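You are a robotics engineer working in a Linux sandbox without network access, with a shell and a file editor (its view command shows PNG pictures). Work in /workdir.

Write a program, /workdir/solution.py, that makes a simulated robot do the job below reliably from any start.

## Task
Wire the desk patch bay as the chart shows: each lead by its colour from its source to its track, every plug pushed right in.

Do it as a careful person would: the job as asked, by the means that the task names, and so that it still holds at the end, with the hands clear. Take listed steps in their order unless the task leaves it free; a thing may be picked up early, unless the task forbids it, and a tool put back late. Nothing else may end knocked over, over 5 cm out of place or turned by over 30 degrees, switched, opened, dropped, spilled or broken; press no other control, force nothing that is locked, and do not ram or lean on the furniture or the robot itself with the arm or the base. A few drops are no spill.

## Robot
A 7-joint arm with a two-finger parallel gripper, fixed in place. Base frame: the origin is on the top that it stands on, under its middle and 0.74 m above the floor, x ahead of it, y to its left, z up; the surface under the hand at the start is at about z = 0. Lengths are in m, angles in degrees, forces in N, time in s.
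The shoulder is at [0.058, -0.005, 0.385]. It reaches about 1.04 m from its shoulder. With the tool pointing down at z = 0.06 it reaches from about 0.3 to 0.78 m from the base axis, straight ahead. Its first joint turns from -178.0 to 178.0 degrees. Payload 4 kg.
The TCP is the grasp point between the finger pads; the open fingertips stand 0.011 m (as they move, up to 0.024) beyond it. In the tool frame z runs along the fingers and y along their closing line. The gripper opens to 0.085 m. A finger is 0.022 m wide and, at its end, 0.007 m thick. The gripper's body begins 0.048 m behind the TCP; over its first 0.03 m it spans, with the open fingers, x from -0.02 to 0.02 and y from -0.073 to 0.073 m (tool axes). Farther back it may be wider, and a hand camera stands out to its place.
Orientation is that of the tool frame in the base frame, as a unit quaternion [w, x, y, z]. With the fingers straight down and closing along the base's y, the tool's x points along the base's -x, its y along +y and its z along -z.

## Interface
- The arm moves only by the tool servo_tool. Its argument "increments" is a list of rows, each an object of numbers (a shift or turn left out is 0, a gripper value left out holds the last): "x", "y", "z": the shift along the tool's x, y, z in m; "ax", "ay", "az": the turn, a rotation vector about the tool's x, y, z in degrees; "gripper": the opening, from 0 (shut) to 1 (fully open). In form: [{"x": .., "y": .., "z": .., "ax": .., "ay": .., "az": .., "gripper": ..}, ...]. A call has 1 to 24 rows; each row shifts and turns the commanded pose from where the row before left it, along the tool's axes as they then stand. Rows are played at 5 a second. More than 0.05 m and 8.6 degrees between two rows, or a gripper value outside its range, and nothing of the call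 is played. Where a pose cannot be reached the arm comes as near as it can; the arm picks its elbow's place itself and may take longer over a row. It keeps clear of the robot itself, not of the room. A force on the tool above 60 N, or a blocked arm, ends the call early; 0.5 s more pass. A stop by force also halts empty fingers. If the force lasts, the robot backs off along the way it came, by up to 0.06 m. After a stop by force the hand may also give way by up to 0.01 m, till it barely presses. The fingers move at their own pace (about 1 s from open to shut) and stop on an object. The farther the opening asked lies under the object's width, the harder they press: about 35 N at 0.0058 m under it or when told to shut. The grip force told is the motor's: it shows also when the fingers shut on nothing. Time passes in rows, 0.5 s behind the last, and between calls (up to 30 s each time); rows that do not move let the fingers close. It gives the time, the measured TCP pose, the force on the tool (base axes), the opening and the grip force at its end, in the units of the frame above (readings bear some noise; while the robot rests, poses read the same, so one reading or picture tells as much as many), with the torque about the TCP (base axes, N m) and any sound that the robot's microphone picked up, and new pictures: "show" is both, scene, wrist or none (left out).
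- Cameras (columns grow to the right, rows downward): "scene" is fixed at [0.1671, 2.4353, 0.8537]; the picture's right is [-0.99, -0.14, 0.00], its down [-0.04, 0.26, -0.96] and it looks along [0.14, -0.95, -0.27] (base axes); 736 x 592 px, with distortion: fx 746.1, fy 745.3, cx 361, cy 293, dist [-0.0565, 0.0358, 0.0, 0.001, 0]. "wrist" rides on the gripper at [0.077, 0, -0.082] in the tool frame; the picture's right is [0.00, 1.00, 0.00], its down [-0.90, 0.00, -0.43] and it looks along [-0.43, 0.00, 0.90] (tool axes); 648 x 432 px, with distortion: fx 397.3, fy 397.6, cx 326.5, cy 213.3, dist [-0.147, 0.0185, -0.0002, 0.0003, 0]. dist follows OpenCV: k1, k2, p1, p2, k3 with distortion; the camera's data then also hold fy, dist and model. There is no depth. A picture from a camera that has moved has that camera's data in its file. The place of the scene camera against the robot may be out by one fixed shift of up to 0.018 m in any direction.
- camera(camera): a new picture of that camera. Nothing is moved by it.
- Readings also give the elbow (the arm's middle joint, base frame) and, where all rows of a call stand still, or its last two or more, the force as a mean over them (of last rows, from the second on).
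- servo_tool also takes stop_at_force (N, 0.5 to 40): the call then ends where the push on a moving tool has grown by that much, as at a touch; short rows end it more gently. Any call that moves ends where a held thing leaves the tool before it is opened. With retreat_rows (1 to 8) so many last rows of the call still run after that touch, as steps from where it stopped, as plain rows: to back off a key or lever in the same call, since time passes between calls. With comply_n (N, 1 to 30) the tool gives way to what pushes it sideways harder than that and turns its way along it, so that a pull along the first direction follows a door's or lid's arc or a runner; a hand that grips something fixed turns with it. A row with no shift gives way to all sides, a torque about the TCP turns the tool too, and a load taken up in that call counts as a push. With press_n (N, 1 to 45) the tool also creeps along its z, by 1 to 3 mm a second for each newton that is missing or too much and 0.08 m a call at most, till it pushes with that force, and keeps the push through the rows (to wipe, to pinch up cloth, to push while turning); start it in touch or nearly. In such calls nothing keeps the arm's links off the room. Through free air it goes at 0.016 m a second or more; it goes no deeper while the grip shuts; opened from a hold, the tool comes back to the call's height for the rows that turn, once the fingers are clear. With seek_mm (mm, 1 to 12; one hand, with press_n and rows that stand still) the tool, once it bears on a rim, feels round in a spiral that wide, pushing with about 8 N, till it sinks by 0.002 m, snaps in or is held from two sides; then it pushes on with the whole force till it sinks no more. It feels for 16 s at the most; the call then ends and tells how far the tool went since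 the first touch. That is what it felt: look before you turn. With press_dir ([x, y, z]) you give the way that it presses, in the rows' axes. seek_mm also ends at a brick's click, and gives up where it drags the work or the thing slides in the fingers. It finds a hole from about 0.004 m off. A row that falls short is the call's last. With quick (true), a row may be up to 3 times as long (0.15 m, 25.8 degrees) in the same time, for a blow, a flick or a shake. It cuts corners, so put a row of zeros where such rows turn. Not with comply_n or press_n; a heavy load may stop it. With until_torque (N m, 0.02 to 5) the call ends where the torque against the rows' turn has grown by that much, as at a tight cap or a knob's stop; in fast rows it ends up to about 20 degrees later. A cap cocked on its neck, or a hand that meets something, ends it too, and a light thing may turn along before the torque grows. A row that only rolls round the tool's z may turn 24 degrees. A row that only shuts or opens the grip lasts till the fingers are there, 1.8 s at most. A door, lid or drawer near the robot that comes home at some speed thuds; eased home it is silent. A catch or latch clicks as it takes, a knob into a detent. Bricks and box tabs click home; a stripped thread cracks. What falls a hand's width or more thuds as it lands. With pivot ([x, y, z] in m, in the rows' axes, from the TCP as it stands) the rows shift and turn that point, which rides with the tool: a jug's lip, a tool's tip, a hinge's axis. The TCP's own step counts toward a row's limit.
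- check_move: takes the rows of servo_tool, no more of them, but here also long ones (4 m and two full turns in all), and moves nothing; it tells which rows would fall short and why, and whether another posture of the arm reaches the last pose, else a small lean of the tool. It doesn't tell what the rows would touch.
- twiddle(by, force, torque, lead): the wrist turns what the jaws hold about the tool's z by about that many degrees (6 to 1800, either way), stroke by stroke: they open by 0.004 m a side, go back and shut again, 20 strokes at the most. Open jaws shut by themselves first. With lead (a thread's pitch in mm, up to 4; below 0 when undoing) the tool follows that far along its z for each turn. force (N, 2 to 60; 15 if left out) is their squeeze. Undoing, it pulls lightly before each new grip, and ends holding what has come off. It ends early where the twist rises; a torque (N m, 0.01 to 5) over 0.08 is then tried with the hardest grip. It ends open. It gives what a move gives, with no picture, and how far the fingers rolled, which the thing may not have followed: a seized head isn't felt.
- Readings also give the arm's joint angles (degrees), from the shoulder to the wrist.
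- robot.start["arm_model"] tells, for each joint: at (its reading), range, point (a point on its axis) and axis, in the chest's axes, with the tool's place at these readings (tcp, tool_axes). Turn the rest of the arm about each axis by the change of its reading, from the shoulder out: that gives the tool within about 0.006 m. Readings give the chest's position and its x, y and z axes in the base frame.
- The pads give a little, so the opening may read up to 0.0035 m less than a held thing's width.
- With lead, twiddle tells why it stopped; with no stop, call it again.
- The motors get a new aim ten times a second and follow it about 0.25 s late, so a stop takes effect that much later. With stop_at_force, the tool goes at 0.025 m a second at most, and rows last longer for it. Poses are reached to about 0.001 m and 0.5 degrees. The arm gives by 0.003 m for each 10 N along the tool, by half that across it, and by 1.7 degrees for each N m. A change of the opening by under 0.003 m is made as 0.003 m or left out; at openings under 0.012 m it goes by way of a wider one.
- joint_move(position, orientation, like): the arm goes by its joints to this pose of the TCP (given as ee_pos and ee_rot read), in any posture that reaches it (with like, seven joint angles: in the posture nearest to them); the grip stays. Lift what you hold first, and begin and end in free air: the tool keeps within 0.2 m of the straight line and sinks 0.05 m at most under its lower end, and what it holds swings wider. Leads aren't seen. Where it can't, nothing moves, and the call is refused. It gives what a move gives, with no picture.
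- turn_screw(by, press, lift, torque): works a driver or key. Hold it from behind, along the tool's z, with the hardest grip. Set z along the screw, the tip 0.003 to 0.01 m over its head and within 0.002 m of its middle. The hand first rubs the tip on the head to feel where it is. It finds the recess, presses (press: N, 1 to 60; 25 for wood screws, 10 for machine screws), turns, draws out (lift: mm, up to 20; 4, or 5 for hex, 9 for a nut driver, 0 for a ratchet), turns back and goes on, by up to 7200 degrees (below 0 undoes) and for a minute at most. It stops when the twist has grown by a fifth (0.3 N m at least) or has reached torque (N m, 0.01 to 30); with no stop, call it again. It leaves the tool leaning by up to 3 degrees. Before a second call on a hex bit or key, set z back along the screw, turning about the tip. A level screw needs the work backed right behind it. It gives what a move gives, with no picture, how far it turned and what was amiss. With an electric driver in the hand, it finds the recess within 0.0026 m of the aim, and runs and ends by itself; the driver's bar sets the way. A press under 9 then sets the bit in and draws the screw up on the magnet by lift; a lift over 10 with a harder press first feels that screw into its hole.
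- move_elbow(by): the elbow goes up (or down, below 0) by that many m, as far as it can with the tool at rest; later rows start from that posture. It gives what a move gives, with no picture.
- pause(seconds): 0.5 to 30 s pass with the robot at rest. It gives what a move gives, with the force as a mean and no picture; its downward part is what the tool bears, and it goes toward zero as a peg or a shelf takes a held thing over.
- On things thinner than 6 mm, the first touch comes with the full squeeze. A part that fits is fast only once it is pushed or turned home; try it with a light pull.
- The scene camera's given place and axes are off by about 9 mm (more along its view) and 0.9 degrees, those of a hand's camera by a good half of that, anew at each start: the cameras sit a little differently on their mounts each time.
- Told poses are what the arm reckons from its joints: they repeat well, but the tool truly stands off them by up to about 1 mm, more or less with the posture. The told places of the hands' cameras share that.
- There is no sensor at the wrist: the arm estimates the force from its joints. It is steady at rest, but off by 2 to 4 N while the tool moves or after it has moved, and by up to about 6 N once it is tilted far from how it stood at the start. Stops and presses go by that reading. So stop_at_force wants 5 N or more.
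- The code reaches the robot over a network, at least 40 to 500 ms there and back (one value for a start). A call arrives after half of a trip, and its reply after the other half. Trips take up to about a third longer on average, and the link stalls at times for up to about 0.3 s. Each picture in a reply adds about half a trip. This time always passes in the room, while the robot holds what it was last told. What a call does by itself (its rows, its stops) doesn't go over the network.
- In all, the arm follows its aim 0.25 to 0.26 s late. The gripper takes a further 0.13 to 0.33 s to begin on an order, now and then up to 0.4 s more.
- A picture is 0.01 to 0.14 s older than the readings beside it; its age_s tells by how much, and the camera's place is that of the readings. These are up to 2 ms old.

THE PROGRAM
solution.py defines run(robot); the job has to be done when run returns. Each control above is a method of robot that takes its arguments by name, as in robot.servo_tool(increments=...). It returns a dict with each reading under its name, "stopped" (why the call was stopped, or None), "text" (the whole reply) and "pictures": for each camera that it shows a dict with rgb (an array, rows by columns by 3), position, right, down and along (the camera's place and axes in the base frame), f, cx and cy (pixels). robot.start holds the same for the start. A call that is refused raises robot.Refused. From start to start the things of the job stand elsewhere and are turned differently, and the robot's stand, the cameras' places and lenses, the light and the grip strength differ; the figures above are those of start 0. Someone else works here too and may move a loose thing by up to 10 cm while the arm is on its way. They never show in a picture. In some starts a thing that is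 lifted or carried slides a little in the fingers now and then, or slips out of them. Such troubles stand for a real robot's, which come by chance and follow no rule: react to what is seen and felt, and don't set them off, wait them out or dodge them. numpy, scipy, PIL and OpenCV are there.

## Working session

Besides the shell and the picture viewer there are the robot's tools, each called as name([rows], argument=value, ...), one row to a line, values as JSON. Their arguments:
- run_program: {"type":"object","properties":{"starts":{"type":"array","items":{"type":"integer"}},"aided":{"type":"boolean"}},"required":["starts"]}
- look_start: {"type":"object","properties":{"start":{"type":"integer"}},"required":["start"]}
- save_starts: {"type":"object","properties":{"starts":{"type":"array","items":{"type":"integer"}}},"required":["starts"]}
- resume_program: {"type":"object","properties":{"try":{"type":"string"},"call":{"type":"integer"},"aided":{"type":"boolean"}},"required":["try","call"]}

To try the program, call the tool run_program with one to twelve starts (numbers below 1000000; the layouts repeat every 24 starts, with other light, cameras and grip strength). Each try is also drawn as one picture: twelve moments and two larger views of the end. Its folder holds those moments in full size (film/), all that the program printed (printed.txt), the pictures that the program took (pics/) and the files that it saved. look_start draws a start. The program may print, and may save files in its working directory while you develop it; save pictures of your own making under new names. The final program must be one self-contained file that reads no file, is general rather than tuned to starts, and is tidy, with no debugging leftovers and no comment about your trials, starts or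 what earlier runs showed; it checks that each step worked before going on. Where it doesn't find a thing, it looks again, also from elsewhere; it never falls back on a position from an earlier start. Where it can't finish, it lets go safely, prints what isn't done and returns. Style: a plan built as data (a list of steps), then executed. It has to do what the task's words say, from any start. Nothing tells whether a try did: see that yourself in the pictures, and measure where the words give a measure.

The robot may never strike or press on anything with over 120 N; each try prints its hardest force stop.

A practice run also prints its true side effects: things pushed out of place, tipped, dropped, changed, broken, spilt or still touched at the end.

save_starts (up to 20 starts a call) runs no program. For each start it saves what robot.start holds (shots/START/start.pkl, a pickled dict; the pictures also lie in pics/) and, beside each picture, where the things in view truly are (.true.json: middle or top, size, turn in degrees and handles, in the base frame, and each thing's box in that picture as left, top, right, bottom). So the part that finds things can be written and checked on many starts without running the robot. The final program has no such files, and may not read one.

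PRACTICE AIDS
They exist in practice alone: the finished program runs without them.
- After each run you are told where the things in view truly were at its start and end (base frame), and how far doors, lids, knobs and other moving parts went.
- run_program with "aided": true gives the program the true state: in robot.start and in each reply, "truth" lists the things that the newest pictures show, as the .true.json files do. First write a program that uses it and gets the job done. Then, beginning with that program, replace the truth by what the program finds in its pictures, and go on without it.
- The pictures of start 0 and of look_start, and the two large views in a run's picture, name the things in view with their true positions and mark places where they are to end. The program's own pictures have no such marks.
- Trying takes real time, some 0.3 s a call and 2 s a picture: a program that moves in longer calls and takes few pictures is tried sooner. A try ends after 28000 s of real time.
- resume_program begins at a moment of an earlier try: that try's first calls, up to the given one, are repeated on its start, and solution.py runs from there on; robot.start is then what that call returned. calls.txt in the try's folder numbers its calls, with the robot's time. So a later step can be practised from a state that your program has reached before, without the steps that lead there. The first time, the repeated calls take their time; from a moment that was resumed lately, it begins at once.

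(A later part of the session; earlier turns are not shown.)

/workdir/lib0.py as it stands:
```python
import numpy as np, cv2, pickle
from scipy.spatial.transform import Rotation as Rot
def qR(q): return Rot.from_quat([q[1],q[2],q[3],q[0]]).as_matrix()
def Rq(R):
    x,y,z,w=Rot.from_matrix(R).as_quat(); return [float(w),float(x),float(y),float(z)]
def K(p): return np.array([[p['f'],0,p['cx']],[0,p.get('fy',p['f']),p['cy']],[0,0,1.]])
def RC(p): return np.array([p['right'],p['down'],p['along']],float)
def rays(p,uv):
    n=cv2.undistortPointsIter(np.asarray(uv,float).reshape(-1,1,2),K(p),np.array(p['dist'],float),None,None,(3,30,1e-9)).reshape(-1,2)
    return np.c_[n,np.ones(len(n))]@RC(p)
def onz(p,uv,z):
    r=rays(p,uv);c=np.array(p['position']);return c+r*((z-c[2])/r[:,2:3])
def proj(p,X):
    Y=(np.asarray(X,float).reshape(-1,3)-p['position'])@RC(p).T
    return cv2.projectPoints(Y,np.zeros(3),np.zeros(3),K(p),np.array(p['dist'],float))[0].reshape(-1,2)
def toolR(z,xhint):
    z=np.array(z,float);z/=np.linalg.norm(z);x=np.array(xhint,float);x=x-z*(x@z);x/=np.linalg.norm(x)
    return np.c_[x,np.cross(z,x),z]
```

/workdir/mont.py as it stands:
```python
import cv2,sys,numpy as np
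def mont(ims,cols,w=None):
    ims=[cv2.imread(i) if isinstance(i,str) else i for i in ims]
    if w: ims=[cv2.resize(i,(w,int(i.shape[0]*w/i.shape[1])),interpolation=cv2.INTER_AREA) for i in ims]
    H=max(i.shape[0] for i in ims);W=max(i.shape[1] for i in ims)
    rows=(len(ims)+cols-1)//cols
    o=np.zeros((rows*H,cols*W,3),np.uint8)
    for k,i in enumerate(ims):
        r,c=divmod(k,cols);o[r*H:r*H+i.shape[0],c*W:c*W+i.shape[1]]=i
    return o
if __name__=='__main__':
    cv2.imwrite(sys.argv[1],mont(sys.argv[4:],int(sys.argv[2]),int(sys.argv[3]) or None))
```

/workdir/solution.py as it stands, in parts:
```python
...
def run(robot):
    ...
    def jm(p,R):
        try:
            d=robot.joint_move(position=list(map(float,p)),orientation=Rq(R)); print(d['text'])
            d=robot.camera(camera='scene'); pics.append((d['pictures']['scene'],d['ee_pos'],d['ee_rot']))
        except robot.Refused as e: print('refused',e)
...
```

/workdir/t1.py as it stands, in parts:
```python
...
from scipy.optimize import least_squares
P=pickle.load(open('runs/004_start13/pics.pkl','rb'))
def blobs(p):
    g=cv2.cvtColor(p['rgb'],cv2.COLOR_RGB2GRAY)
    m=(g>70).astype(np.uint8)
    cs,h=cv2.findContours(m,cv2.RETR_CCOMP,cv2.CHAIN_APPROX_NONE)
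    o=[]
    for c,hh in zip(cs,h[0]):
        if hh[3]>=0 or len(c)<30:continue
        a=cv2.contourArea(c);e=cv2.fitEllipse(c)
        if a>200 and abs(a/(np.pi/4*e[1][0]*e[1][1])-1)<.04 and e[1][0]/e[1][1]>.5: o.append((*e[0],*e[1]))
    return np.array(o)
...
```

run_program(starts=[13])

```text
start 13: the program crashed; ended at 11 s after 3 calls; force stops 0; side effects: none; picture: runs/005_start13/film.png
truly, at the start (base frame, m): red patch lead middle [0.454, 0.717, 0.004]; red plug middle [0.336, 0.714, 0.007], turned -80.0 degrees; red plug middle [0.345, 0.678, 0.006], turned -81.0 degrees; yellow patch lead middle [0.28, 0.19, 0.006]; yellow plug middle [0.178, 0.249, 0.006], turned -94.0 degrees; yellow plug middle [0.174, 0.204, 0.006], turned -94.0 degrees; green patch lead middle [0.417, 0.759, 0.005]; green plug middle [0.318, 0.822, 0.006], turned -113.0 degrees; green plug middle [0.305, 0.79, 0.007], turned -116.0 degrees; blue patch lead middle [0.286, 0.028, 0.003]; blue plug middle [0.174, -0.009, 0.006], turned -61.0 degrees; blue plug middle [0.195, -0.048, 0.006], turned -61.0 degrees; white patch lead middle [0.333, 0.144, 0.003]; white plug middle [0.221, 0.105, 0.006], turned -59.0 degrees; white plug middle [0.244, 0.066, 0.006], turned -59.0 degrees; orange patch lead middle [0.297, 0.586, 0.003]
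truly, at the end (base frame, m): red patch lead middle [0.454, 0.717, 0.004]; red plug middle [0.336, 0.714, 0.007], turned -80.0 degrees; red plug middle [0.345, 0.678, 0.006], turned -81.0 degrees; yellow patch lead middle [0.28, 0.19, 0.006]; yellow plug middle [0.178, 0.249, 0.006], turned -94.0 degrees; yellow plug middle [0.174, 0.204, 0.006], turned -94.0 degrees; green patch lead middle [0.417, 0.759, 0.005]; green plug middle [0.318, 0.822, 0.006], turned -113.0 degrees; green plug middle [0.305, 0.79, 0.007], turned -116.0 degrees; blue patch lead middle [0.286, 0.028, 0.003]; blue plug middle [0.174, -0.009, 0.006], turned -61.0 degrees; blue plug middle [0.195, -0.048, 0.006], turned -61.0 degrees; white patch lead middle [0.333, 0.144, 0.003]; white plug middle [0.221, 0.105, 0.006], turned -59.0 degrees; white plug middle [0.244, 0.066, 0.006], turned -59.0 degrees; orange patch lead middle [0.297, 0.586, 0.003]
time_s: 10.3
ee_pos: [0.3296, 0.6201, 0.25]
ee_rot: [-0.67, 0.671, 0.226, 0.223]
wrist_force: [3.2, -1.2, 1.9]
ft_torque: [-0.1, 0.02, 0.61]
finger_gap: 0.0128
grip_force: 0.0
joint angles: [32.7, 68.5, -22.9, 109.0, -132.4, 71.3, 138.2]
elbow: [0.392, 0.206, 0.5409]
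chest position: [0.0002, 0.0001, 0.3849]
chest axes: [[1.0, 0.0, 0.0], [0.0, 1.0, 0.0], [0.0, 0.0, 1.0]]
Traceback (most recent call last):
  File "solution.py", line 27, in run
    jm((.33,.62,.25),toolR((0,1,0),(.8,0,.6)))
    ~~^^^^^^^^^^^^^^^^^^^^^^^^^^^^^^^^^^^^^^^^
  File "solution.py", line 24, in jm
    d=robot.camera(camera='scene'); pics.append((d['pictures']['scene'],d['ee_pos'],d['ee_rot']))
                                                                        ~^^^^^^^^^^
KeyError: 'ee_pos'
```

```bash
cd /workdir; sed -i "s/d=robot.camera(camera='scene'); pics.append((d\['pictures'\]\['scene'\]/c=robot.camera(camera='scene'); pics.append((c['pictures']['scene']/; s/print(d\['text'\])/print(d['joint angles'])/" solution.py; tail -15 solution.py
```

```text
    return np.c_[x,np.cross(z,x),z]
def run(robot):
    pics=[]
    def jm(p,R):
        try:
            d=robot.joint_move(position=list(map(float,p)),orientation=Rq(R)); print(d['joint angles'])
            c=robot.camera(camera='scene'); pics.append((c['pictures']['scene'],d['ee_pos'],d['ee_rot']))
        except robot.Refused as e: print('refused',e)
    robot.servo_tool(increments=[dict(gripper=0.15)])
    jm((.33,.62,.25),toolR((0,1,0),(.8,0,.6)))
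    jm((.33,.62,.25),toolR((0,1,0),(-.8,0,-.6)))
    jm((.33,.62,.25),toolR((0,1,0),(-.6,0,.8)))
    robot.servo_tool(increments=[dict(gripper=0.4)])
    jm((.33,.62,.25),toolR((0,1,0),(.6,0,-.8)))
    pickle.dump(pics,open('pics.pkl','wb'))
```

run_program(starts=[13], aided=true)

```text
start 13: the program ran to its end; ended at 36 s after 10 calls; force stops 0; side effects: none; picture: runs/006_start13/film.png
truly, at the start (base frame, m): red patch lead middle [0.454, 0.717, 0.004]; red plug middle [0.336, 0.714, 0.007], turned -80.0 degrees; red plug middle [0.345, 0.678, 0.006], turned -81.0 degrees; yellow patch lead middle [0.28, 0.19, 0.006]; yellow plug middle [0.178, 0.249, 0.006], turned -94.0 degrees; yellow plug middle [0.174, 0.204, 0.006], turned -94.0 degrees; green patch lead middle [0.417, 0.759, 0.005]; green plug middle [0.318, 0.822, 0.006], turned -113.0 degrees; green plug middle [0.305, 0.79, 0.007], turned -116.0 degrees; blue patch lead middle [0.286, 0.028, 0.003]; blue plug middle [0.174, -0.009, 0.006], turned -61.0 degrees; blue plug middle [0.195, -0.048, 0.006], turned -61.0 degrees; white patch lead middle [0.333, 0.144, 0.003]; white plug middle [0.221, 0.105, 0.006], turned -59.0 degrees; white plug middle [0.244, 0.066, 0.006], turned -59.0 degrees; orange patch lead middle [0.297, 0.586, 0.003]
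truly, at the end (base frame, m): red patch lead middle [0.454, 0.717, 0.004]; red plug middle [0.336, 0.714, 0.007], turned -80.0 degrees; red plug middle [0.345, 0.678, 0.006], turned -81.0 degrees; yellow patch lead middle [0.28, 0.19, 0.006]; yellow plug middle [0.178, 0.249, 0.006], turned -94.0 degrees; yellow plug middle [0.174, 0.204, 0.006], turned -94.0 degrees; green patch lead middle [0.417, 0.759, 0.005]; green plug middle [0.318, 0.822, 0.006], turned -113.0 degrees; green plug middle [0.305, 0.79, 0.007], turned -116.0 degrees; blue patch lead middle [0.286, 0.028, 0.003]; blue plug middle [0.174, -0.009, 0.006], turned -61.0 degrees; blue plug middle [0.195, -0.048, 0.006], turned -61.0 degrees; white patch lead middle [0.333, 0.144, 0.003]; white plug middle [0.221, 0.105, 0.006], turned -59.0 degrees; white plug middle [0.244, 0.066, 0.006], turned -59.0 degrees; orange patch lead middle [0.297, 0.586, 0.003]
[32.7, 68.5, -22.9, 109.0, -132.4, 71.3, 138.2]
[10.7, 89.8, -60.5, 108.1, -132.3, 41.0, -9.1]
[16.7, 80.8, -48.5, 108.3, -129.9, 51.6, -112.2]
[30.9, 69.5, -25.6, 109.0, -132.0, 69.6, 50.0]
```

```bash
cd /workdir; python3 - <<'E'
from lib0 import *
from mont import mont
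P=pickle.load(open('runs/006_start13/pics.pkl','rb'))
o=[]
for k,(p,t,q) in enumerate(P):
    R=qR(q);t=np.array(t)
    # rectify to tool plane
    a=0 if k<2 else 1
    zs=np.arange(.04,-.30,-.0004);xs=np.arange(.12,-.12,-.0004)
    Z,X=np.meshgrid(zs,xs)
    W=t+Z.reshape(-1,1)*R[:,2]+X.reshape(-1,1)*R[:,a]
    uv=proj(p,W).reshape(*Z.shape,2).astype(np.float32)
    im=cv2.remap(p['rgb'][...,::-1].copy(),uv[...,0],uv[...,1],cv2.INTER_CUBIC)
    im=(255*(im/255.)**.6).astype(np.uint8)
    for z in np.arange(.04,-.3,-.02):
        c=int(round((.04-z)/.0004));cv2.line(im,(c,0),(c,600),(0,255,255) if abs(z)<1e-6 else (200,120,0),1);cv2.putText(im,f'{z*1000:.0f}',(c,12),0,.4,(255,255,255))
    for x in np.arange(.12,-.12,-.02):
        c=int(round((.12-x)/.0004));cv2.line(im,(0,c),(850,c),(0,255,255) if abs(x)<1e-6 else (200,120,0),1);cv2.putText(im,f'{x*1000:.0f}',(0,c),0,.4,(255,255,255))
    o.append(im)
cv2.imwrite('v/a.png',mont(o,2))
E
```

```text
(no output)
```

View /workdir/v/a.png

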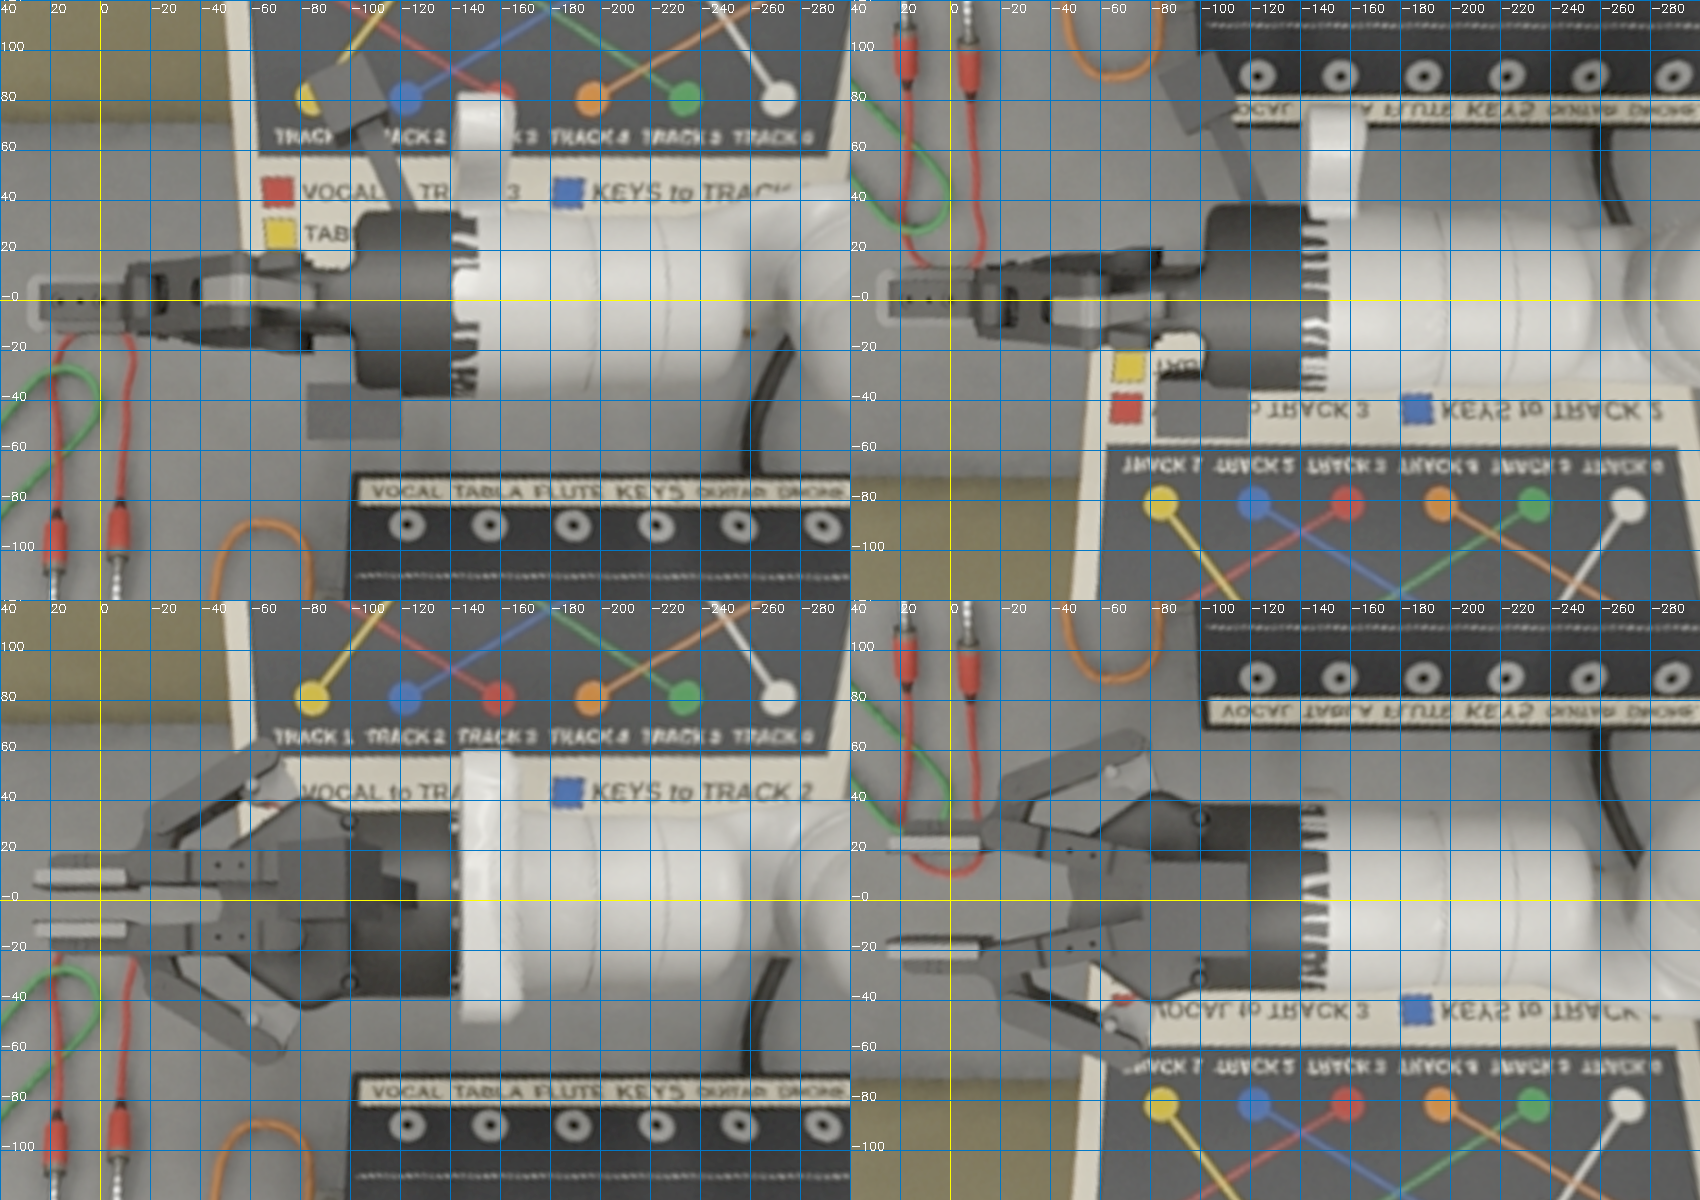

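```bash
cd /workdir; python3 - <<'E'
from lib0 import *
from mont import mont
P=pickle.load(open('runs/004_start13/pics.pkl','rb'))
v=np.array([0,0,0,0,0,0,-0.0016,0.001,-0.0147,-0.0017,-0.0098,0.0009])
p=P[5]
def ortho(p,x0,x1,y0,y1,z,res):
    xs=np.arange(x0,x1,res);ys=np.arange(y0,y1,res);X,Y=np.meshgrid(xs,ys)
    uv=proj(p,np.c_[X.ravel(),Y.ravel(),np.full(X.size,z)]).reshape(*X.shape,2).astype(np.float32)
    im=cv2.remap(p['rgb'][...,::-1].copy(),uv[...,0],uv[...,1],cv2.INTER_CUBIC)
    for x in np.arange(x0,x1,.01):
        c=int(round((x-x0)/res));cv2.line(im,(c,0),(c,15),(0,255,255));cv2.putText(im,f'{x*1000:.0f}',(c,30),0,.4,(255,255,255))
    for y in np.arange(y0,y1,.01):
        c=int(round((y-y0)/res));cv2.line(im,(0,c),(15,c),(0,255,255));cv2.putText(im,f'{y*1000:.0f}',(15,c),0,.4,(255,255,255))
    return im
cv2.imwrite('v/a.png',ortho(p,.14,.39,.54,.64,.0065,.00015))
E
```

```text
(no output)
```

View /workdir/v/a.png

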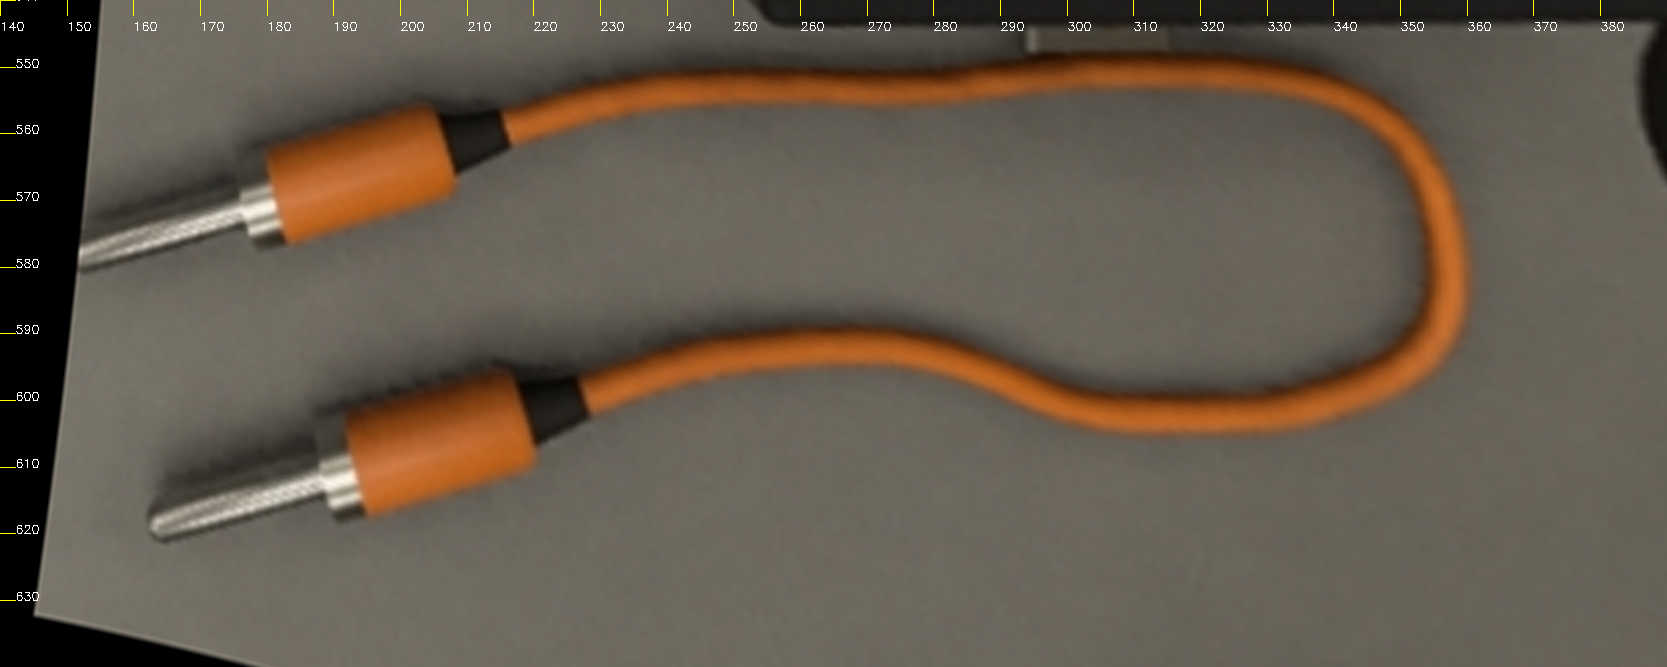

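```bash
cd /workdir; cat > exp0.py <<'E'
from scipy.optimize import least_squares
Z=np.array([0,0,1.])
class A:
    def __init__(s,robot):
        s.r=robot; s.up(robot.start); s.pics=[]; s.cp=s.p.copy(); s.cR=s.R.copy()
    def up(s,d):
        s.d=d; s.p=np.array(d['ee_pos']); s.R=qR(d['ee_rot']); return d
    def go(s,p,R,step=.04,ang=8,**k):
        p=np.array(p,float)
        rv=Rot.from_matrix(s.R.T@R).as_rotvec()
        n=max(1,int(np.ceil(max(np.linalg.norm(p-s.p)/step,np.degrees(np.linalg.norm(rv))/ang))))
        rows=[];Rc=s.R.copy();dp=(p-s.p)/n
        for i in range(n):
            t=Rc.T@dp;a=np.degrees(rv/n)
            rows.append(dict(x=t[0],y=t[1],z=t[2],ax=a[0],ay=a[1],az=a[2]))
            Rc=Rc@Rot.from_rotvec(rv/n).as_matrix()
        rows=[{a:float(b) for a,b in r.items()} for r in rows]
        for i in range(0,n,24):
            d=s.up(s.r.servo_tool(increments=rows[i:i+24],**k))
        print('go',d['time_s'],'err',((s.p-p)*1000).round(1),np.degrees(Rot.from_matrix(s.R.T@R).as_rotvec()).round(1),d['wrist_force'],d['finger_gap'],d['stopped'],d['joint angles'])
        return d
    def jm(s,p,R,**k):
        d=s.up(s.r.joint_move(position=list(map(float,p)),orientation=Rq(R),**k));print('jm',d['joint angles']);return d
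    def grip(s,g):
        d=s.up(s.r.servo_tool(increments=[dict(gripper=g)]));print('grip',d['finger_gap'],d['grip_force'],d['wrist_force']);return d
    def shot(s,c='wrist'):
        d=s.r.camera(camera=c);p=d['pictures'][c];p['tp']=s.p.copy();p['tR']=s.R.copy();p['truth']=d.get('truth');s.pics.append(p);return p
def camR(cam_pos,target,downhint):
    a=np.array(target,float)-cam_pos;a/=np.linalg.norm(a)
    dn=np.array(downhint,float);dn-=a*(a@dn);dn/=np.linalg.norm(dn)
    rt=np.cross(dn,a)
    Rc=np.c_[rt,dn,a]; T=np.array([[0,1,0],[-.9025,0,-.4305],[-.4305,0,.9025]]).T
    R=Rot.from_matrix(Rc@T.T).as_matrix()
    return np.array(cam_pos)-R@np.array([.077,0,-.082]),R
def run(robot):
    a=A(robot)
    c=np.array([.31,.38,.04])
    for off,dn in [((0,0,.3),(1,0,0)),((-.15,0,.2),(1,0,0)),((-.22,0,.12),(1,0,0)),((0,-.15,.22),(1,1,0)),((0,.12,.24),(1,-1,0)),((.05,0,.26),(1,0,0)),((0,0,.22),(0,-1,0))]:
        p,R=camR(c+off,c,dn); a.go(p,R); a.shot()
    pickle.dump(a.pics,open('pics.pkl','wb'))
E
cat lib0.py exp0.py > solution.py
```

```text
(no output)
```

run_program(starts=[13], aided=true)

```text
start 13: the program ran to its end; ended at 19 s after 14 calls; force stops 0; side effects: none; picture: runs/007_start13/film.png
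truly, at the start (base frame, m): red patch lead middle [0.454, 0.717, 0.004]; red plug middle [0.336, 0.714, 0.007], turned -80.0 degrees; red plug middle [0.345, 0.678, 0.006], turned -81.0 degrees; yellow patch lead middle [0.28, 0.19, 0.006]; yellow plug middle [0.178, 0.249, 0.006], turned -94.0 degrees; yellow plug middle [0.174, 0.204, 0.006], turned -94.0 degrees; green patch lead middle [0.417, 0.759, 0.005]; green plug middle [0.318, 0.822, 0.006], turned -113.0 degrees; green plug middle [0.305, 0.79, 0.007], turned -116.0 degrees; blue patch lead middle [0.286, 0.028, 0.003]; blue plug middle [0.174, -0.009, 0.006], turned -61.0 degrees; blue plug middle [0.195, -0.048, 0.006], turned -61.0 degrees; white patch lead middle [0.333, 0.144, 0.003]; white plug middle [0.221, 0.105, 0.006], turned -59.0 degrees; white plug middle [0.244, 0.066, 0.006], turned -59.0 degrees; orange patch lead middle [0.297, 0.586, 0.003]
truly, at the end (base frame, m): red patch lead middle [0.454, 0.717, 0.004]; red plug middle [0.336, 0.714, 0.007], turned -80.0 degrees; red plug middle [0.345, 0.678, 0.006], turned -81.0 degrees; yellow patch lead middle [0.28, 0.19, 0.006]; yellow plug middle [0.178, 0.249, 0.006], turned -94.0 degrees; yellow plug middle [0.174, 0.204, 0.006], turned -94.0 degrees; green patch lead middle [0.417, 0.759, 0.005]; green plug middle [0.318, 0.822, 0.006], turned -113.0 degrees; green plug middle [0.305, 0.79, 0.007], turned -116.0 degrees; blue patch lead middle [0.286, 0.028, 0.003]; blue plug middle [0.174, -0.009, 0.006], turned -61.0 degrees; blue plug middle [0.195, -0.048, 0.006], turned -61.0 degrees; white patch lead middle [0.333, 0.144, 0.003]; white plug middle [0.221, 0.105, 0.006], turned -59.0 degrees; white plug middle [0.244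, 0.066, 0.006], turned -59.0 degrees; orange patch lead middle [0.297, 0.586, 0.003]
go 2.2 err [-0.3  0.   0.2] [-0.1 -0.2 -0. ] [0.0, -2.5, -0.6] 0.0853 None [22.8, 51.7, -38.7, 76.0, 9.4, 76.2, 123.0]
go 4.1 err [0.7 0.2 0.1] [0.3 0.2 0.2] [1.6, -0.3, -0.5] 0.0853 None [62.9, 33.3, -11.1, 113.4, 31.5, 34.0, 81.8]
go 5.9 err [-0.3  0.7  0.1] [-0.3 -0.  -0.4] [2.0, 0.9, -2.4] 0.0853 None [109.0, 44.4, 18.3, 119.5, 49.1, 30.9, 38.7]
go 9.7 err [0.8 0.5 0.1] [ 0.2 -0.3  0.2] [0.8, -2.3, -0.1] 0.0853 None [-10.0, 66.3, -75.1, 104.9, 45.1, 56.5, 148.6]
go 13.2 err [-0.7  0.1 -0.6] [ 0.1  0.3 -0.1] [0.6, -2.0, -1.0] 0.0853 None [34.1, 59.2, -40.7, 66.5, 21.9, 80.8, 63.4]
go 15.5 err [ 0.6 -0.3  0.2] [ 0.4  0.  -0.1] [-0.4, -1.5, 0.6] 0.0853 None [15.4, 71.1, -57.7, 62.5, 23.5, 88.4, 118.2]
go 18.8 err [ 1.2 -0.8 -0.4] [0.2 0.2 0. ] [1.3, -2.2, 0.6] 0.0853 None [17.3, 39.1, -31.4, 127.9, 3.0, 0.4, 47.2]
```

```bash
cd /workdir; cat > t2.py <<'E'
from lib0 import *
from scipy.optimize import least_squares
P=pickle.load(open('runs/007_start13/pics.pkl','rb'))
exec(open('t1.py').read().split('def blobs')[1].join(['def blobs','']).split('obs=[]')[0].replace('>.5','>.3').replace('a>200','a>100'))
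obs=[]
for k in range(len(P)):
    b=blobs(P[k]);X=onz(P[k],b[:,:2],.04)
    for bb,x in zip(b,X):
        i=round((0.5-x[1])/.048);j=round((x[0]-.278)/.064)
        if 0<=i<6 and 0<=j<2: obs.append((k,i,j,bb))
    print(k,len(b), (P[k]['tR'].T@(P[k]['position']-P[k]['tp'])).round(4),(RC(P[k])@P[k]['tR']).round(4)[2])
def model(v):
    o=[]
    for k,i,j,b in obs:
        p=dict(P[k]);R=RC(p);p['position']=p['position']+R.T@v[6:9]
        R=Rot.from_rotvec(v[9:12]).as_matrix()@R;p['right'],p['down'],p['along']=R
        p['f']*=1+v[12];p['fy']*=1+v[12]
        c,s=np.cos(v[3]),np.sin(v[3]);a=(i-2.5)*v[4];d=(j-.5)*v[5]
        X=[v[0]+c*d+s*a,v[1]+s*d-c*a,v[2]]
        o.append(proj(p,X)[0]-b[:2])
    return np.r_[np.ravel(o),v[6:9]*10,v[9:12]*5,v[12]*W]
for W in (1e4,1):
    r=least_squares(model,[.31,.375,.04,0,.05,.065,0,0,0,0,0,0,0],loss='soft_l1');print(r.x.round(5),np.std(r.fun))
    e=r.fun[:-7].reshape(-1,2);ks=np.array([o[0] for o in obs])
    for k in range(len(P)):print(k,e[ks==k].mean(0).round(2),e[ks==k].std(0).round(2))
E
python3 t2.py
```

```text
Traceback (most recent call last):
  File "/workdir/t2.py", line 7, in <module>
    b=blobs(P[k]);X=onz(P[k],b[:,:2],.04)
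  File "<string>", line 9, in blobs
ZeroDivisionError: float division by zero
```

```bash
cd /workdir; sed -i 's/if a>200 and/if a>200 and e[1][0]>1 and/' t1.py; sed -i 's/if hh\[3\]>=0 or len(c)<30:continue/if hh[3]>=0 or len(c)<30 or cv2.contourArea(c)<100:continue/' t1.py; python3 t2.py
```

```text
0 12 [ 0.0768  0.0004 -0.0787] [-0.4301  0.0021  0.9028]
1 12 [ 0.0769  0.     -0.0792] [-4.297e-01 -3.000e-04  9.030e-01]
2 12 [ 0.0766 -0.0003 -0.0799] [-0.4282  0.0011  0.9037]
3 12 [ 0.0763  0.0006 -0.0782] [-4.306e-01 -4.000e-04  9.026e-01]
4 12 [ 0.0764 -0.0002 -0.0787] [-0.428  -0.0017  0.9038]
5 12 [ 0.0763 -0.0001 -0.0784] [-4.298e-01 -2.000e-04  9.030e-01]
6 11 [ 0.0758 -0.0011 -0.0791] [-0.4305 -0.0023  0.9026]
[ 0.30948  0.38026  0.04489  0.00161  0.04819  0.06421 -0.00208  0.00143
 -0.0159  -0.00284 -0.01118  0.00188 -0.     ] 0.27496615520958856
0 [-0.34  0.02] [0.12 0.05]
1 [-0.12  0.04] [0.14 0.07]
2 [-0.09 -0.05] [0.11 0.09]
3 [ 0.12 -0.04] [0.07 0.12]
4 [0.48 0.34] [0.11 0.09]
5 [ 0.22 -0.18] [0.13 0.07]
6 [-0.26 -0.19] [0.06 0.56]
[ 0.30947  0.38026  0.0449   0.00163  0.04824  0.06427 -0.00209  0.00145
 -0.01586 -0.00293 -0.01121  0.0019  -0.00117] 0.2744123046959762
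0 [-0.34  0.02] [0.11 0.05]
1 [-0.12  0.04] [0.14 0.07]
2 [-0.08 -0.05] [0.1  0.09]
3 [ 0.11 -0.05] [0.08 0.12]
4 [0.48 0.33] [0.11 0.1 ]
5 [ 0.22 -0.18] [0.14 0.07]
6 [-0.26 -0.19] [0.06 0.55]
```

```bash
cd /workdir; python3 - <<'E'
s=open('exp0.py').read()
open('exp_base.py','w').write(s[:s.index('def run(')]+'''
def sock(i,j): return np.array([.3095+(j-.5)*.064-(i-2.5)*.048*-.0016,.3803-(i-2.5)*.048,.045])
def pickpose(tip,d,al,sC=.053,c=.001):
    z=d*np.cos(al)-Z*np.sin(al);R=toolR(z,Z)
    C=tip-d*sC;C[2]=c
    p=C-R@np.array([-.011,0,.0245])
    t=tip.copy();t[2]=.0065
    return p,R,R.T@(t-p),R.T@d
def inspose(S,e,al,tt):
    R=toolR(-Z*np.cos(al)+e*np.sin(al),-e)
    return S-R@tt,R
''')
E
cat > exp1.py <<'E'
def run(robot):
    a=A(robot);al=np.radians(40)
    d=np.array([np.cos(np.radians(-171)),np.sin(np.radians(-171)),0]);tip=np.array([.345,.678,0])+d*.0365
    p,R,tt,td=pickpose(tip,d,al)
    a.grip(.35)
    a.go((.35,.6,.25),toolR(-Z,d))
    a.go(p+Z*.08,R);a.shot()
    a.go(p+Z*.01,R);a.shot()
    a.go(p,R,stop_at_force=8);a.shot()
    a.grip(0);a.shot();a.shot('scene')
    a.go(p+Z*.06,R);a.shot();a.shot('scene')
    q,Ri=inspose(sock(0,1),np.array([1.,0,0]),al,tt)
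    a.go(np.array([.3,.6,.14]),toolR(-Z,d));a.shot('scene')
    a.go(q+Z*.03,Ri);a.shot();a.shot('scene')
    a.go(q+Z*.004,Ri);a.shot()
    a.go(q-Z*.01,Ri,stop_at_force=8,step=.002);a.shot()
    for k in range(5):
        a.go(a.p-Z*.005,Ri,stop_at_force=35,step=.002);print('depth',(q-a.p)*1000)
    a.shot();a.shot('scene')
    a.grip(.35);a.go(a.p-Ri[:,2]*.08,Ri);a.shot();
    a.go((.3,.2,.3),toolR(-Z,d));a.shot('scene')
    pickle.dump(a.pics,open('pics.pkl','wb'))
E
cat lib0.py exp_base.py exp1.py > solution.py
```

```text
(no output)
```

run_program(starts=[13], aided=true)

```text
start 13: the program ran to its end; ended at 33 s after 35 calls; force stops 0; side effects: none; picture: runs/008_start13/film.png
truly, at the start (base frame, m): red patch lead middle [0.454, 0.717, 0.004]; red plug middle [0.336, 0.714, 0.007], turned -80.0 degrees; red plug middle [0.345, 0.678, 0.006], turned -81.0 degrees; yellow patch lead middle [0.28, 0.19, 0.006]; yellow plug middle [0.178, 0.249, 0.006], turned -94.0 degrees; yellow plug middle [0.174, 0.204, 0.006], turned -94.0 degrees; green patch lead middle [0.417, 0.759, 0.005]; green plug middle [0.318, 0.822, 0.006], turned -113.0 degrees; green plug middle [0.305, 0.79, 0.007], turned -116.0 degrees; blue patch lead middle [0.286, 0.028, 0.003]; blue plug middle [0.174, -0.009, 0.006], turned -61.0 degrees; blue plug middle [0.195, -0.048, 0.006], turned -61.0 degrees; white patch lead middle [0.333, 0.144, 0.003]; white plug middle [0.221, 0.105, 0.006], turned -59.0 degrees; white plug middle [0.244, 0.066, 0.006], turned -59.0 degrees; orange patch lead middle [0.297, 0.586, 0.003]
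truly, at the end (base frame, m): red patch lead middle [0.454, 0.717, 0.004]; red plug middle [0.336, 0.714, 0.007], turned -80.0 degrees; red plug middle [0.345, 0.678, 0.006], turned -81.0 degrees; yellow patch lead middle [0.28, 0.19, 0.006]; yellow plug middle [0.178, 0.249, 0.006], turned -94.0 degrees; yellow plug middle [0.174, 0.204, 0.006], turned -94.0 degrees; green patch lead middle [0.417, 0.759, 0.005]; green plug middle [0.318, 0.822, 0.006], turned -113.0 degrees; green plug middle [0.305, 0.79, 0.007], turned -116.0 degrees; blue patch lead middle [0.286, 0.028, 0.003]; blue plug middle [0.174, -0.009, 0.006], turned -61.0 degrees; blue plug middle [0.195, -0.048, 0.006], turned -61.0 degrees; white patch lead middle [0.333, 0.144, 0.003]; white plug middle [0.221, 0.105, 0.006], turned -59.0 degrees; white plug middle [0.244, 0.066, 0.006], turned -59.0 degrees; orange patch lead middle [0.297, 0.586, 0.003]
grip 0.03 0.0 [0.5, -0.1, 0.3]
go 4.4 err [ 0.1 -0.5 -0.8] [-0.2 -0.   0.1] [1.1, -1.5, -1.7] 0.03 None [55.1, 61.0, -31.6, 40.4, 27.5, 83.6, 114.1]
go 6.0 err [-18.5 -63.2 109.6] [ 0.3 38.3  0.1] [0.6, -0.7, -0.4] 0.03 None [59.2, 78.3, -33.4, 5.1, 23.1, 104.1, 125.1]
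go 7.3 err [-19.4 -63.  176.3] [ 0.4 37.7  0.2] [0.9, -0.9, -0.1] 0.03 None [59.7, 79.5, -33.3, 2.5, 22.8, 105.5, 125.9]
go 8.6 err [-19.1 -63.1 183.1] [ 0.5 37.3  0.2] [0.0, -1.0, 0.5] 0.03 None [59.1, 79.3, -33.6, 4.1, 22.5, 104.5, 125.6]
grip 0.0 23.5 [-0.1, -0.9, 0.7]
go 11.6 err [-19.3 -63.1 120.9] [ 0.7 36.8  0.5] [-0.1, -0.5, 0.3] 0.0 None [58.9, 79.5, -33.8, 4.1, 22.2, 104.4, 125.8]
go 14.1 err [-0.6 -0.7  0.8] [-0.1 -0.4 -0.3] [0.0, -1.8, 0.5] 0.0 None [58.1, 63.2, -25.7, 55.7, 24.8, 65.9, 107.6]
go 16.2 err [ 0.9 -0.2  0. ] [ 0.1  0.2 -0.1] [1.6, 0.6, -1.1] 0.0 None [88.0, 52.6, 8.6, 95.0, 55.1, 41.7, 51.6]
go 17.5 err [ 0.2 -0.4 -0.8] [0.1 0.2 0.3] [0.7, 1.0, -0.5] 0.0 None [89.0, 55.8, 10.2, 95.0, 56.0, 39.0, 49.2]
go 19.8 err [-0.4  0.8  0.6] [-0.  -0.3 -0.1] [1.4, 0.6, -0.8] 0.0 None [88.8, 57.3, 10.1, 94.2, 55.9, 38.4, 48.4]
go 21.3 err [-0.5  0.3 -0.2] [-0.   0.1 -0.1] [1.8, 1.8, -0.7] 0.0 None [89.3, 58.1, 10.4, 93.9, 56.2, 38.4, 47.6]
depth [ 0.93321469 -1.1        14.59742515]
go 22.6 err [ 0.4  0.  -0.5] [-0.2  0.1 -0.2] [0.4, 1.3, 1.3] 0.0 None [89.3, 58.8, 10.6, 93.8, 56.5, 38.0, 47.0]
depth [ 0.53321469 -1.1        20.09742515]
go 23.8 err [-0.2 -0.5  0.5] [0.2 0.1 0.2] [2.2, 0.9, 0.4] 0.0 None [89.6, 59.2, 11.0, 94.2, 57.2, 37.1, 46.3]
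depth [ 0.73321469 -0.6        24.59742515]
go 25.1 err [-0.5  0.6 -0.3] [-0.1 -0.3  0. ] [1.2, 1.0, -1.1] 0.0 None [89.1, 59.8, 10.4, 93.5, 56.6, 37.3, 46.7]
depth [ 1.23321469 -1.2        29.89742515]
go 26.3 err [ 0.2 -0.1 -0.4] [-0.3 -0.3 -0. ] [-0.9, 0.7, 0.7] 0.0 None [89.2, 60.5, 10.6, 93.3, 56.8, 37.1, 46.2]
depth [ 1.03321469 -1.1        35.29742515]
grip 0.03 0.0 [0.9, 1.2, -0.2]
go 29.5 err [-0.5  0.3  0.1] [-0.1  0.1  0.3] [3.5, 0.0, -1.6] 0.03 None [93.1, 52.8, 7.1, 95.2, 52.9, 45.3, 48.7]
go 32.5 err [ 0.3 -0.3  0.9] [0.4 0.2 0.1] [0.8, 0.6, -1.6] 0.03 None [7.4, 11.3, -36.9, 118.1, 8.2, 52.8, 140.5]
```

```bash
cd /workdir; sed -i 's/np.radians(-171)/np.radians(176)/g; s/\[.345,.678,0\]/[.174,.204,0]/; s/a.go((.35,.6,.25)/a.go((.3,.2,.25)/; s/np.array(\[.3,.6,.14\])/np.array([.2,.4,.14])/; s/sock(0,1)/sock(1,1)/; s/a.go((.3,.2,.3),toolR(-Z,d));a.shot(.scene.)/a.go((.3,.35,.3),toolR(-Z,d));a.shot();a.go((.3,.1,.3),toolR(-Z,d));a.shot("scene")/' exp1.py; cat lib0.py exp_base.py exp1.py > solution.py
```

```text
(no output)
```

run_program(starts=[13], aided=true)

```text
start 13: the program ran to its end; ended at 37 s after 37 calls; force stops 0; side effects: none; picture: runs/009_start13/film.png
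truly, at the start (base frame, m): red patch lead middle [0.454, 0.717, 0.004]; red plug middle [0.336, 0.714, 0.007], turned -80.0 degrees; red plug middle [0.345, 0.678, 0.006], turned -81.0 degrees; yellow patch lead middle [0.28, 0.19, 0.006]; yellow plug middle [0.178, 0.249, 0.006], turned -94.0 degrees; yellow plug middle [0.174, 0.204, 0.006], turned -94.0 degrees; green patch lead middle [0.417, 0.759, 0.005]; green plug middle [0.318, 0.822, 0.006], turned -113.0 degrees; green plug middle [0.305, 0.79, 0.007], turned -116.0 degrees; blue patch lead middle [0.286, 0.028, 0.003]; blue plug middle [0.174, -0.009, 0.006], turned -61.0 degrees; blue plug middle [0.195, -0.048, 0.006], turned -61.0 degrees; white patch lead middle [0.333, 0.144, 0.003]; white plug middle [0.221, 0.105, 0.006], turned -59.0 degrees; white plug middle [0.244, 0.066, 0.006], turned -59.0 degrees; orange patch lead middle [0.297, 0.586, 0.003]
truly, at the end (base frame, m): red patch lead middle [0.454, 0.717, 0.004]; red plug middle [0.336, 0.714, 0.007], turned -80.0 degrees; red plug middle [0.345, 0.678, 0.006], turned -81.0 degrees; yellow patch lead middle [0.481, 0.454, 0.025]; yellow plug middle [0.374, 0.416, 0.054], turned 83.0 degrees; yellow plug middle [0.394, 0.45, 0.037], turned 62.0 degrees; green patch lead middle [0.417, 0.759, 0.005]; green plug middle [0.318, 0.822, 0.006], turned -113.0 degrees; green plug middle [0.305, 0.79, 0.007], turned -116.0 degrees; blue patch lead middle [0.286, 0.028, 0.003]; blue plug middle [0.174, -0.009, 0.006], turned -61.0 degrees; blue plug middle [0.195, -0.048, 0.006], turned -61.0 degrees; white patch lead middle [0.333, 0.144, 0.003]; white plug middle [0.221, 0.105, 0.007], turned -59.0 degrees; white plug middle [0.244,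 0.066, 0.006], turned -59.0 degrees; orange patch lead middle [0.297, 0.586, 0.003]
.2, 18.3, -39.0, 123.1, 17.0, 43.8, 117.9]
go 5.8 err [-0.8  0.1 -0.3] [ 0.  -0.2  0.2] [0.2, -2.7, 1.0] 0.03 None [0.9, 66.4, -37.4, 109.3, 8.1, 55.6, 136.5]
go 7.0 err [-0.3 -0.3 -0.4] [-0.2 -0.5 -0.1] [-1.1, -2.7, 1.3] 0.03 None [3.4, 75.1, -32.8, 105.2, 10.8, 51.2, 138.5]
go 8.6 err [-0.4 -0.4  4.9] [0.1 0.6 0.2] [-0.9, -1.8, 2.1] 0.03 stopped in row 1: the force on the tool changed by as much as was asked; the commanded pose now lies on the row's line, as far along as the tool got [3.4, 75.2, -32.7, 106.0, 11.5, 49.4, 138.4]
grip 0.0128 28.5 [-2.1, -1.6, 2.4]
go 11.8 err [ 0.2 -0.4  0.2] [-0.  -0.3 -0.4] [-0.2, -2.4, -1.0] 0.0128 None [1.5, 68.9, -36.1, 108.3, 9.0, 54.3, 136.5]
go 15.1 err [ 1.2 -1.1  0. ] [ 0.3 -0.1 -0.2] [0.3, -0.1, -1.1] 0.0128 None [59.4, 39.2, -15.7, 110.3, 18.2, 32.6, 88.8]
go 17.9 err [-0.   0.1 -0.3] [0.3 0.1 0.1] [0.0, 0.8, -2.5] 0.0128 None [98.5, 51.4, 25.3, 105.5, 46.7, 28.3, 55.1]
go 19.3 err [-0.9  1.   0.2] [-0.5 -0.1  0. ] [1.1, 0.7, -0.2] 0.0128 None [98.4, 54.9, 25.2, 104.4, 46.7, 27.0, 53.1]
go 21.5 err [-0.4  0.2  9.4] [-0.   0.4 -0.4] [1.0, 0.0, -0.3] 0.0128 stopped in row 7: the force on the tool changed by as much as was asked; the commanded pose now lies on the row's line, as far along as the tool got [99.5, 55.9, 26.4, 105.0, 47.5, 25.5, 51.1]
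go 23.0 err [0.3 0.4 5.1] [0.1 0.2 0.1] [-0.3, 0.7, 9.3] 0.0128 None [99.2, 55.8, 26.3, 105.1, 47.8, 25.4, 51.5]
depth [ 0.11001469 -0.6         0.49742515]
go 24.3 err [0.5 2.4 4.6] [0.3 0.3 0. ] [-0.1, 0.5, 17.8] 0.0128 None [99.2, 56.1, 26.2, 104.6, 47.7, 25.7, 51.3]
depth [-0.38998531 -3.          0.89742515]
go 25.5 err [-0.5  0.8  1.7] [ 0.2  0.2 -0.2] [-0.3, 1.2, 21.4] 0.0128 None [99.1, 56.4, 26.1, 104.4, 47.6, 25.5, 51.2]
depth [ 0.11001469 -3.8         4.19742515]
go 26.8 err [-0.6 -0.1 -0.4] [ 0.1 -0.  -0. ] [1.2, 1.7, 22.1] 0.0132 None [99.0, 57.0, 25.9, 104.2, 47.6, 25.1, 50.9]
depth [ 0.71001469 -3.7         9.59742515]
go 28.1 err [ 0.  -0.1 -0.3] [-0.  -0.  -0.1] [-0.1, 1.1, 21.3] 0.0132 None [99.1, 57.8, 26.1, 104.1, 47.7, 24.7, 50.4]
depth [ 0.71001469 -3.6        14.89742515]
grip 0.03 0.1 [0.6, 1.3, -0.3]
go 31.8 err [ 0.5 -2.5 -9.7] [-0.6 -1.3  0.5] [2.6, 0.7, -2.2] 0.03 None [101.2, 49.1, 20.6, 105.3, 44.3, 34.6, 54.2]
go 34.1 err [0.1 0.3 0.7] [-0.1  0.1  0.2] [-0.5, -0.1, -1.6] 0.03 None [47.8, 22.5, -10.6, 99.4, 4.8, 58.5, 116.1]
go 37.1 err [-0.4  0.4 -1. ] [ 0.   0.1 -0.2] [-0.3, -0.2, -0.3] 0.03 None [19.3, 2.0, -3.2, 126.7, 0.2, 51.2, 153.1]
```

```bash
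cd /workdir; cd runs/009_start13/pics; python3 ../../../mont.py ../../../v/a.png 4 490 $(ls *.png | grep -v ^000); ls *.png | wc -l
```

```text
19
```

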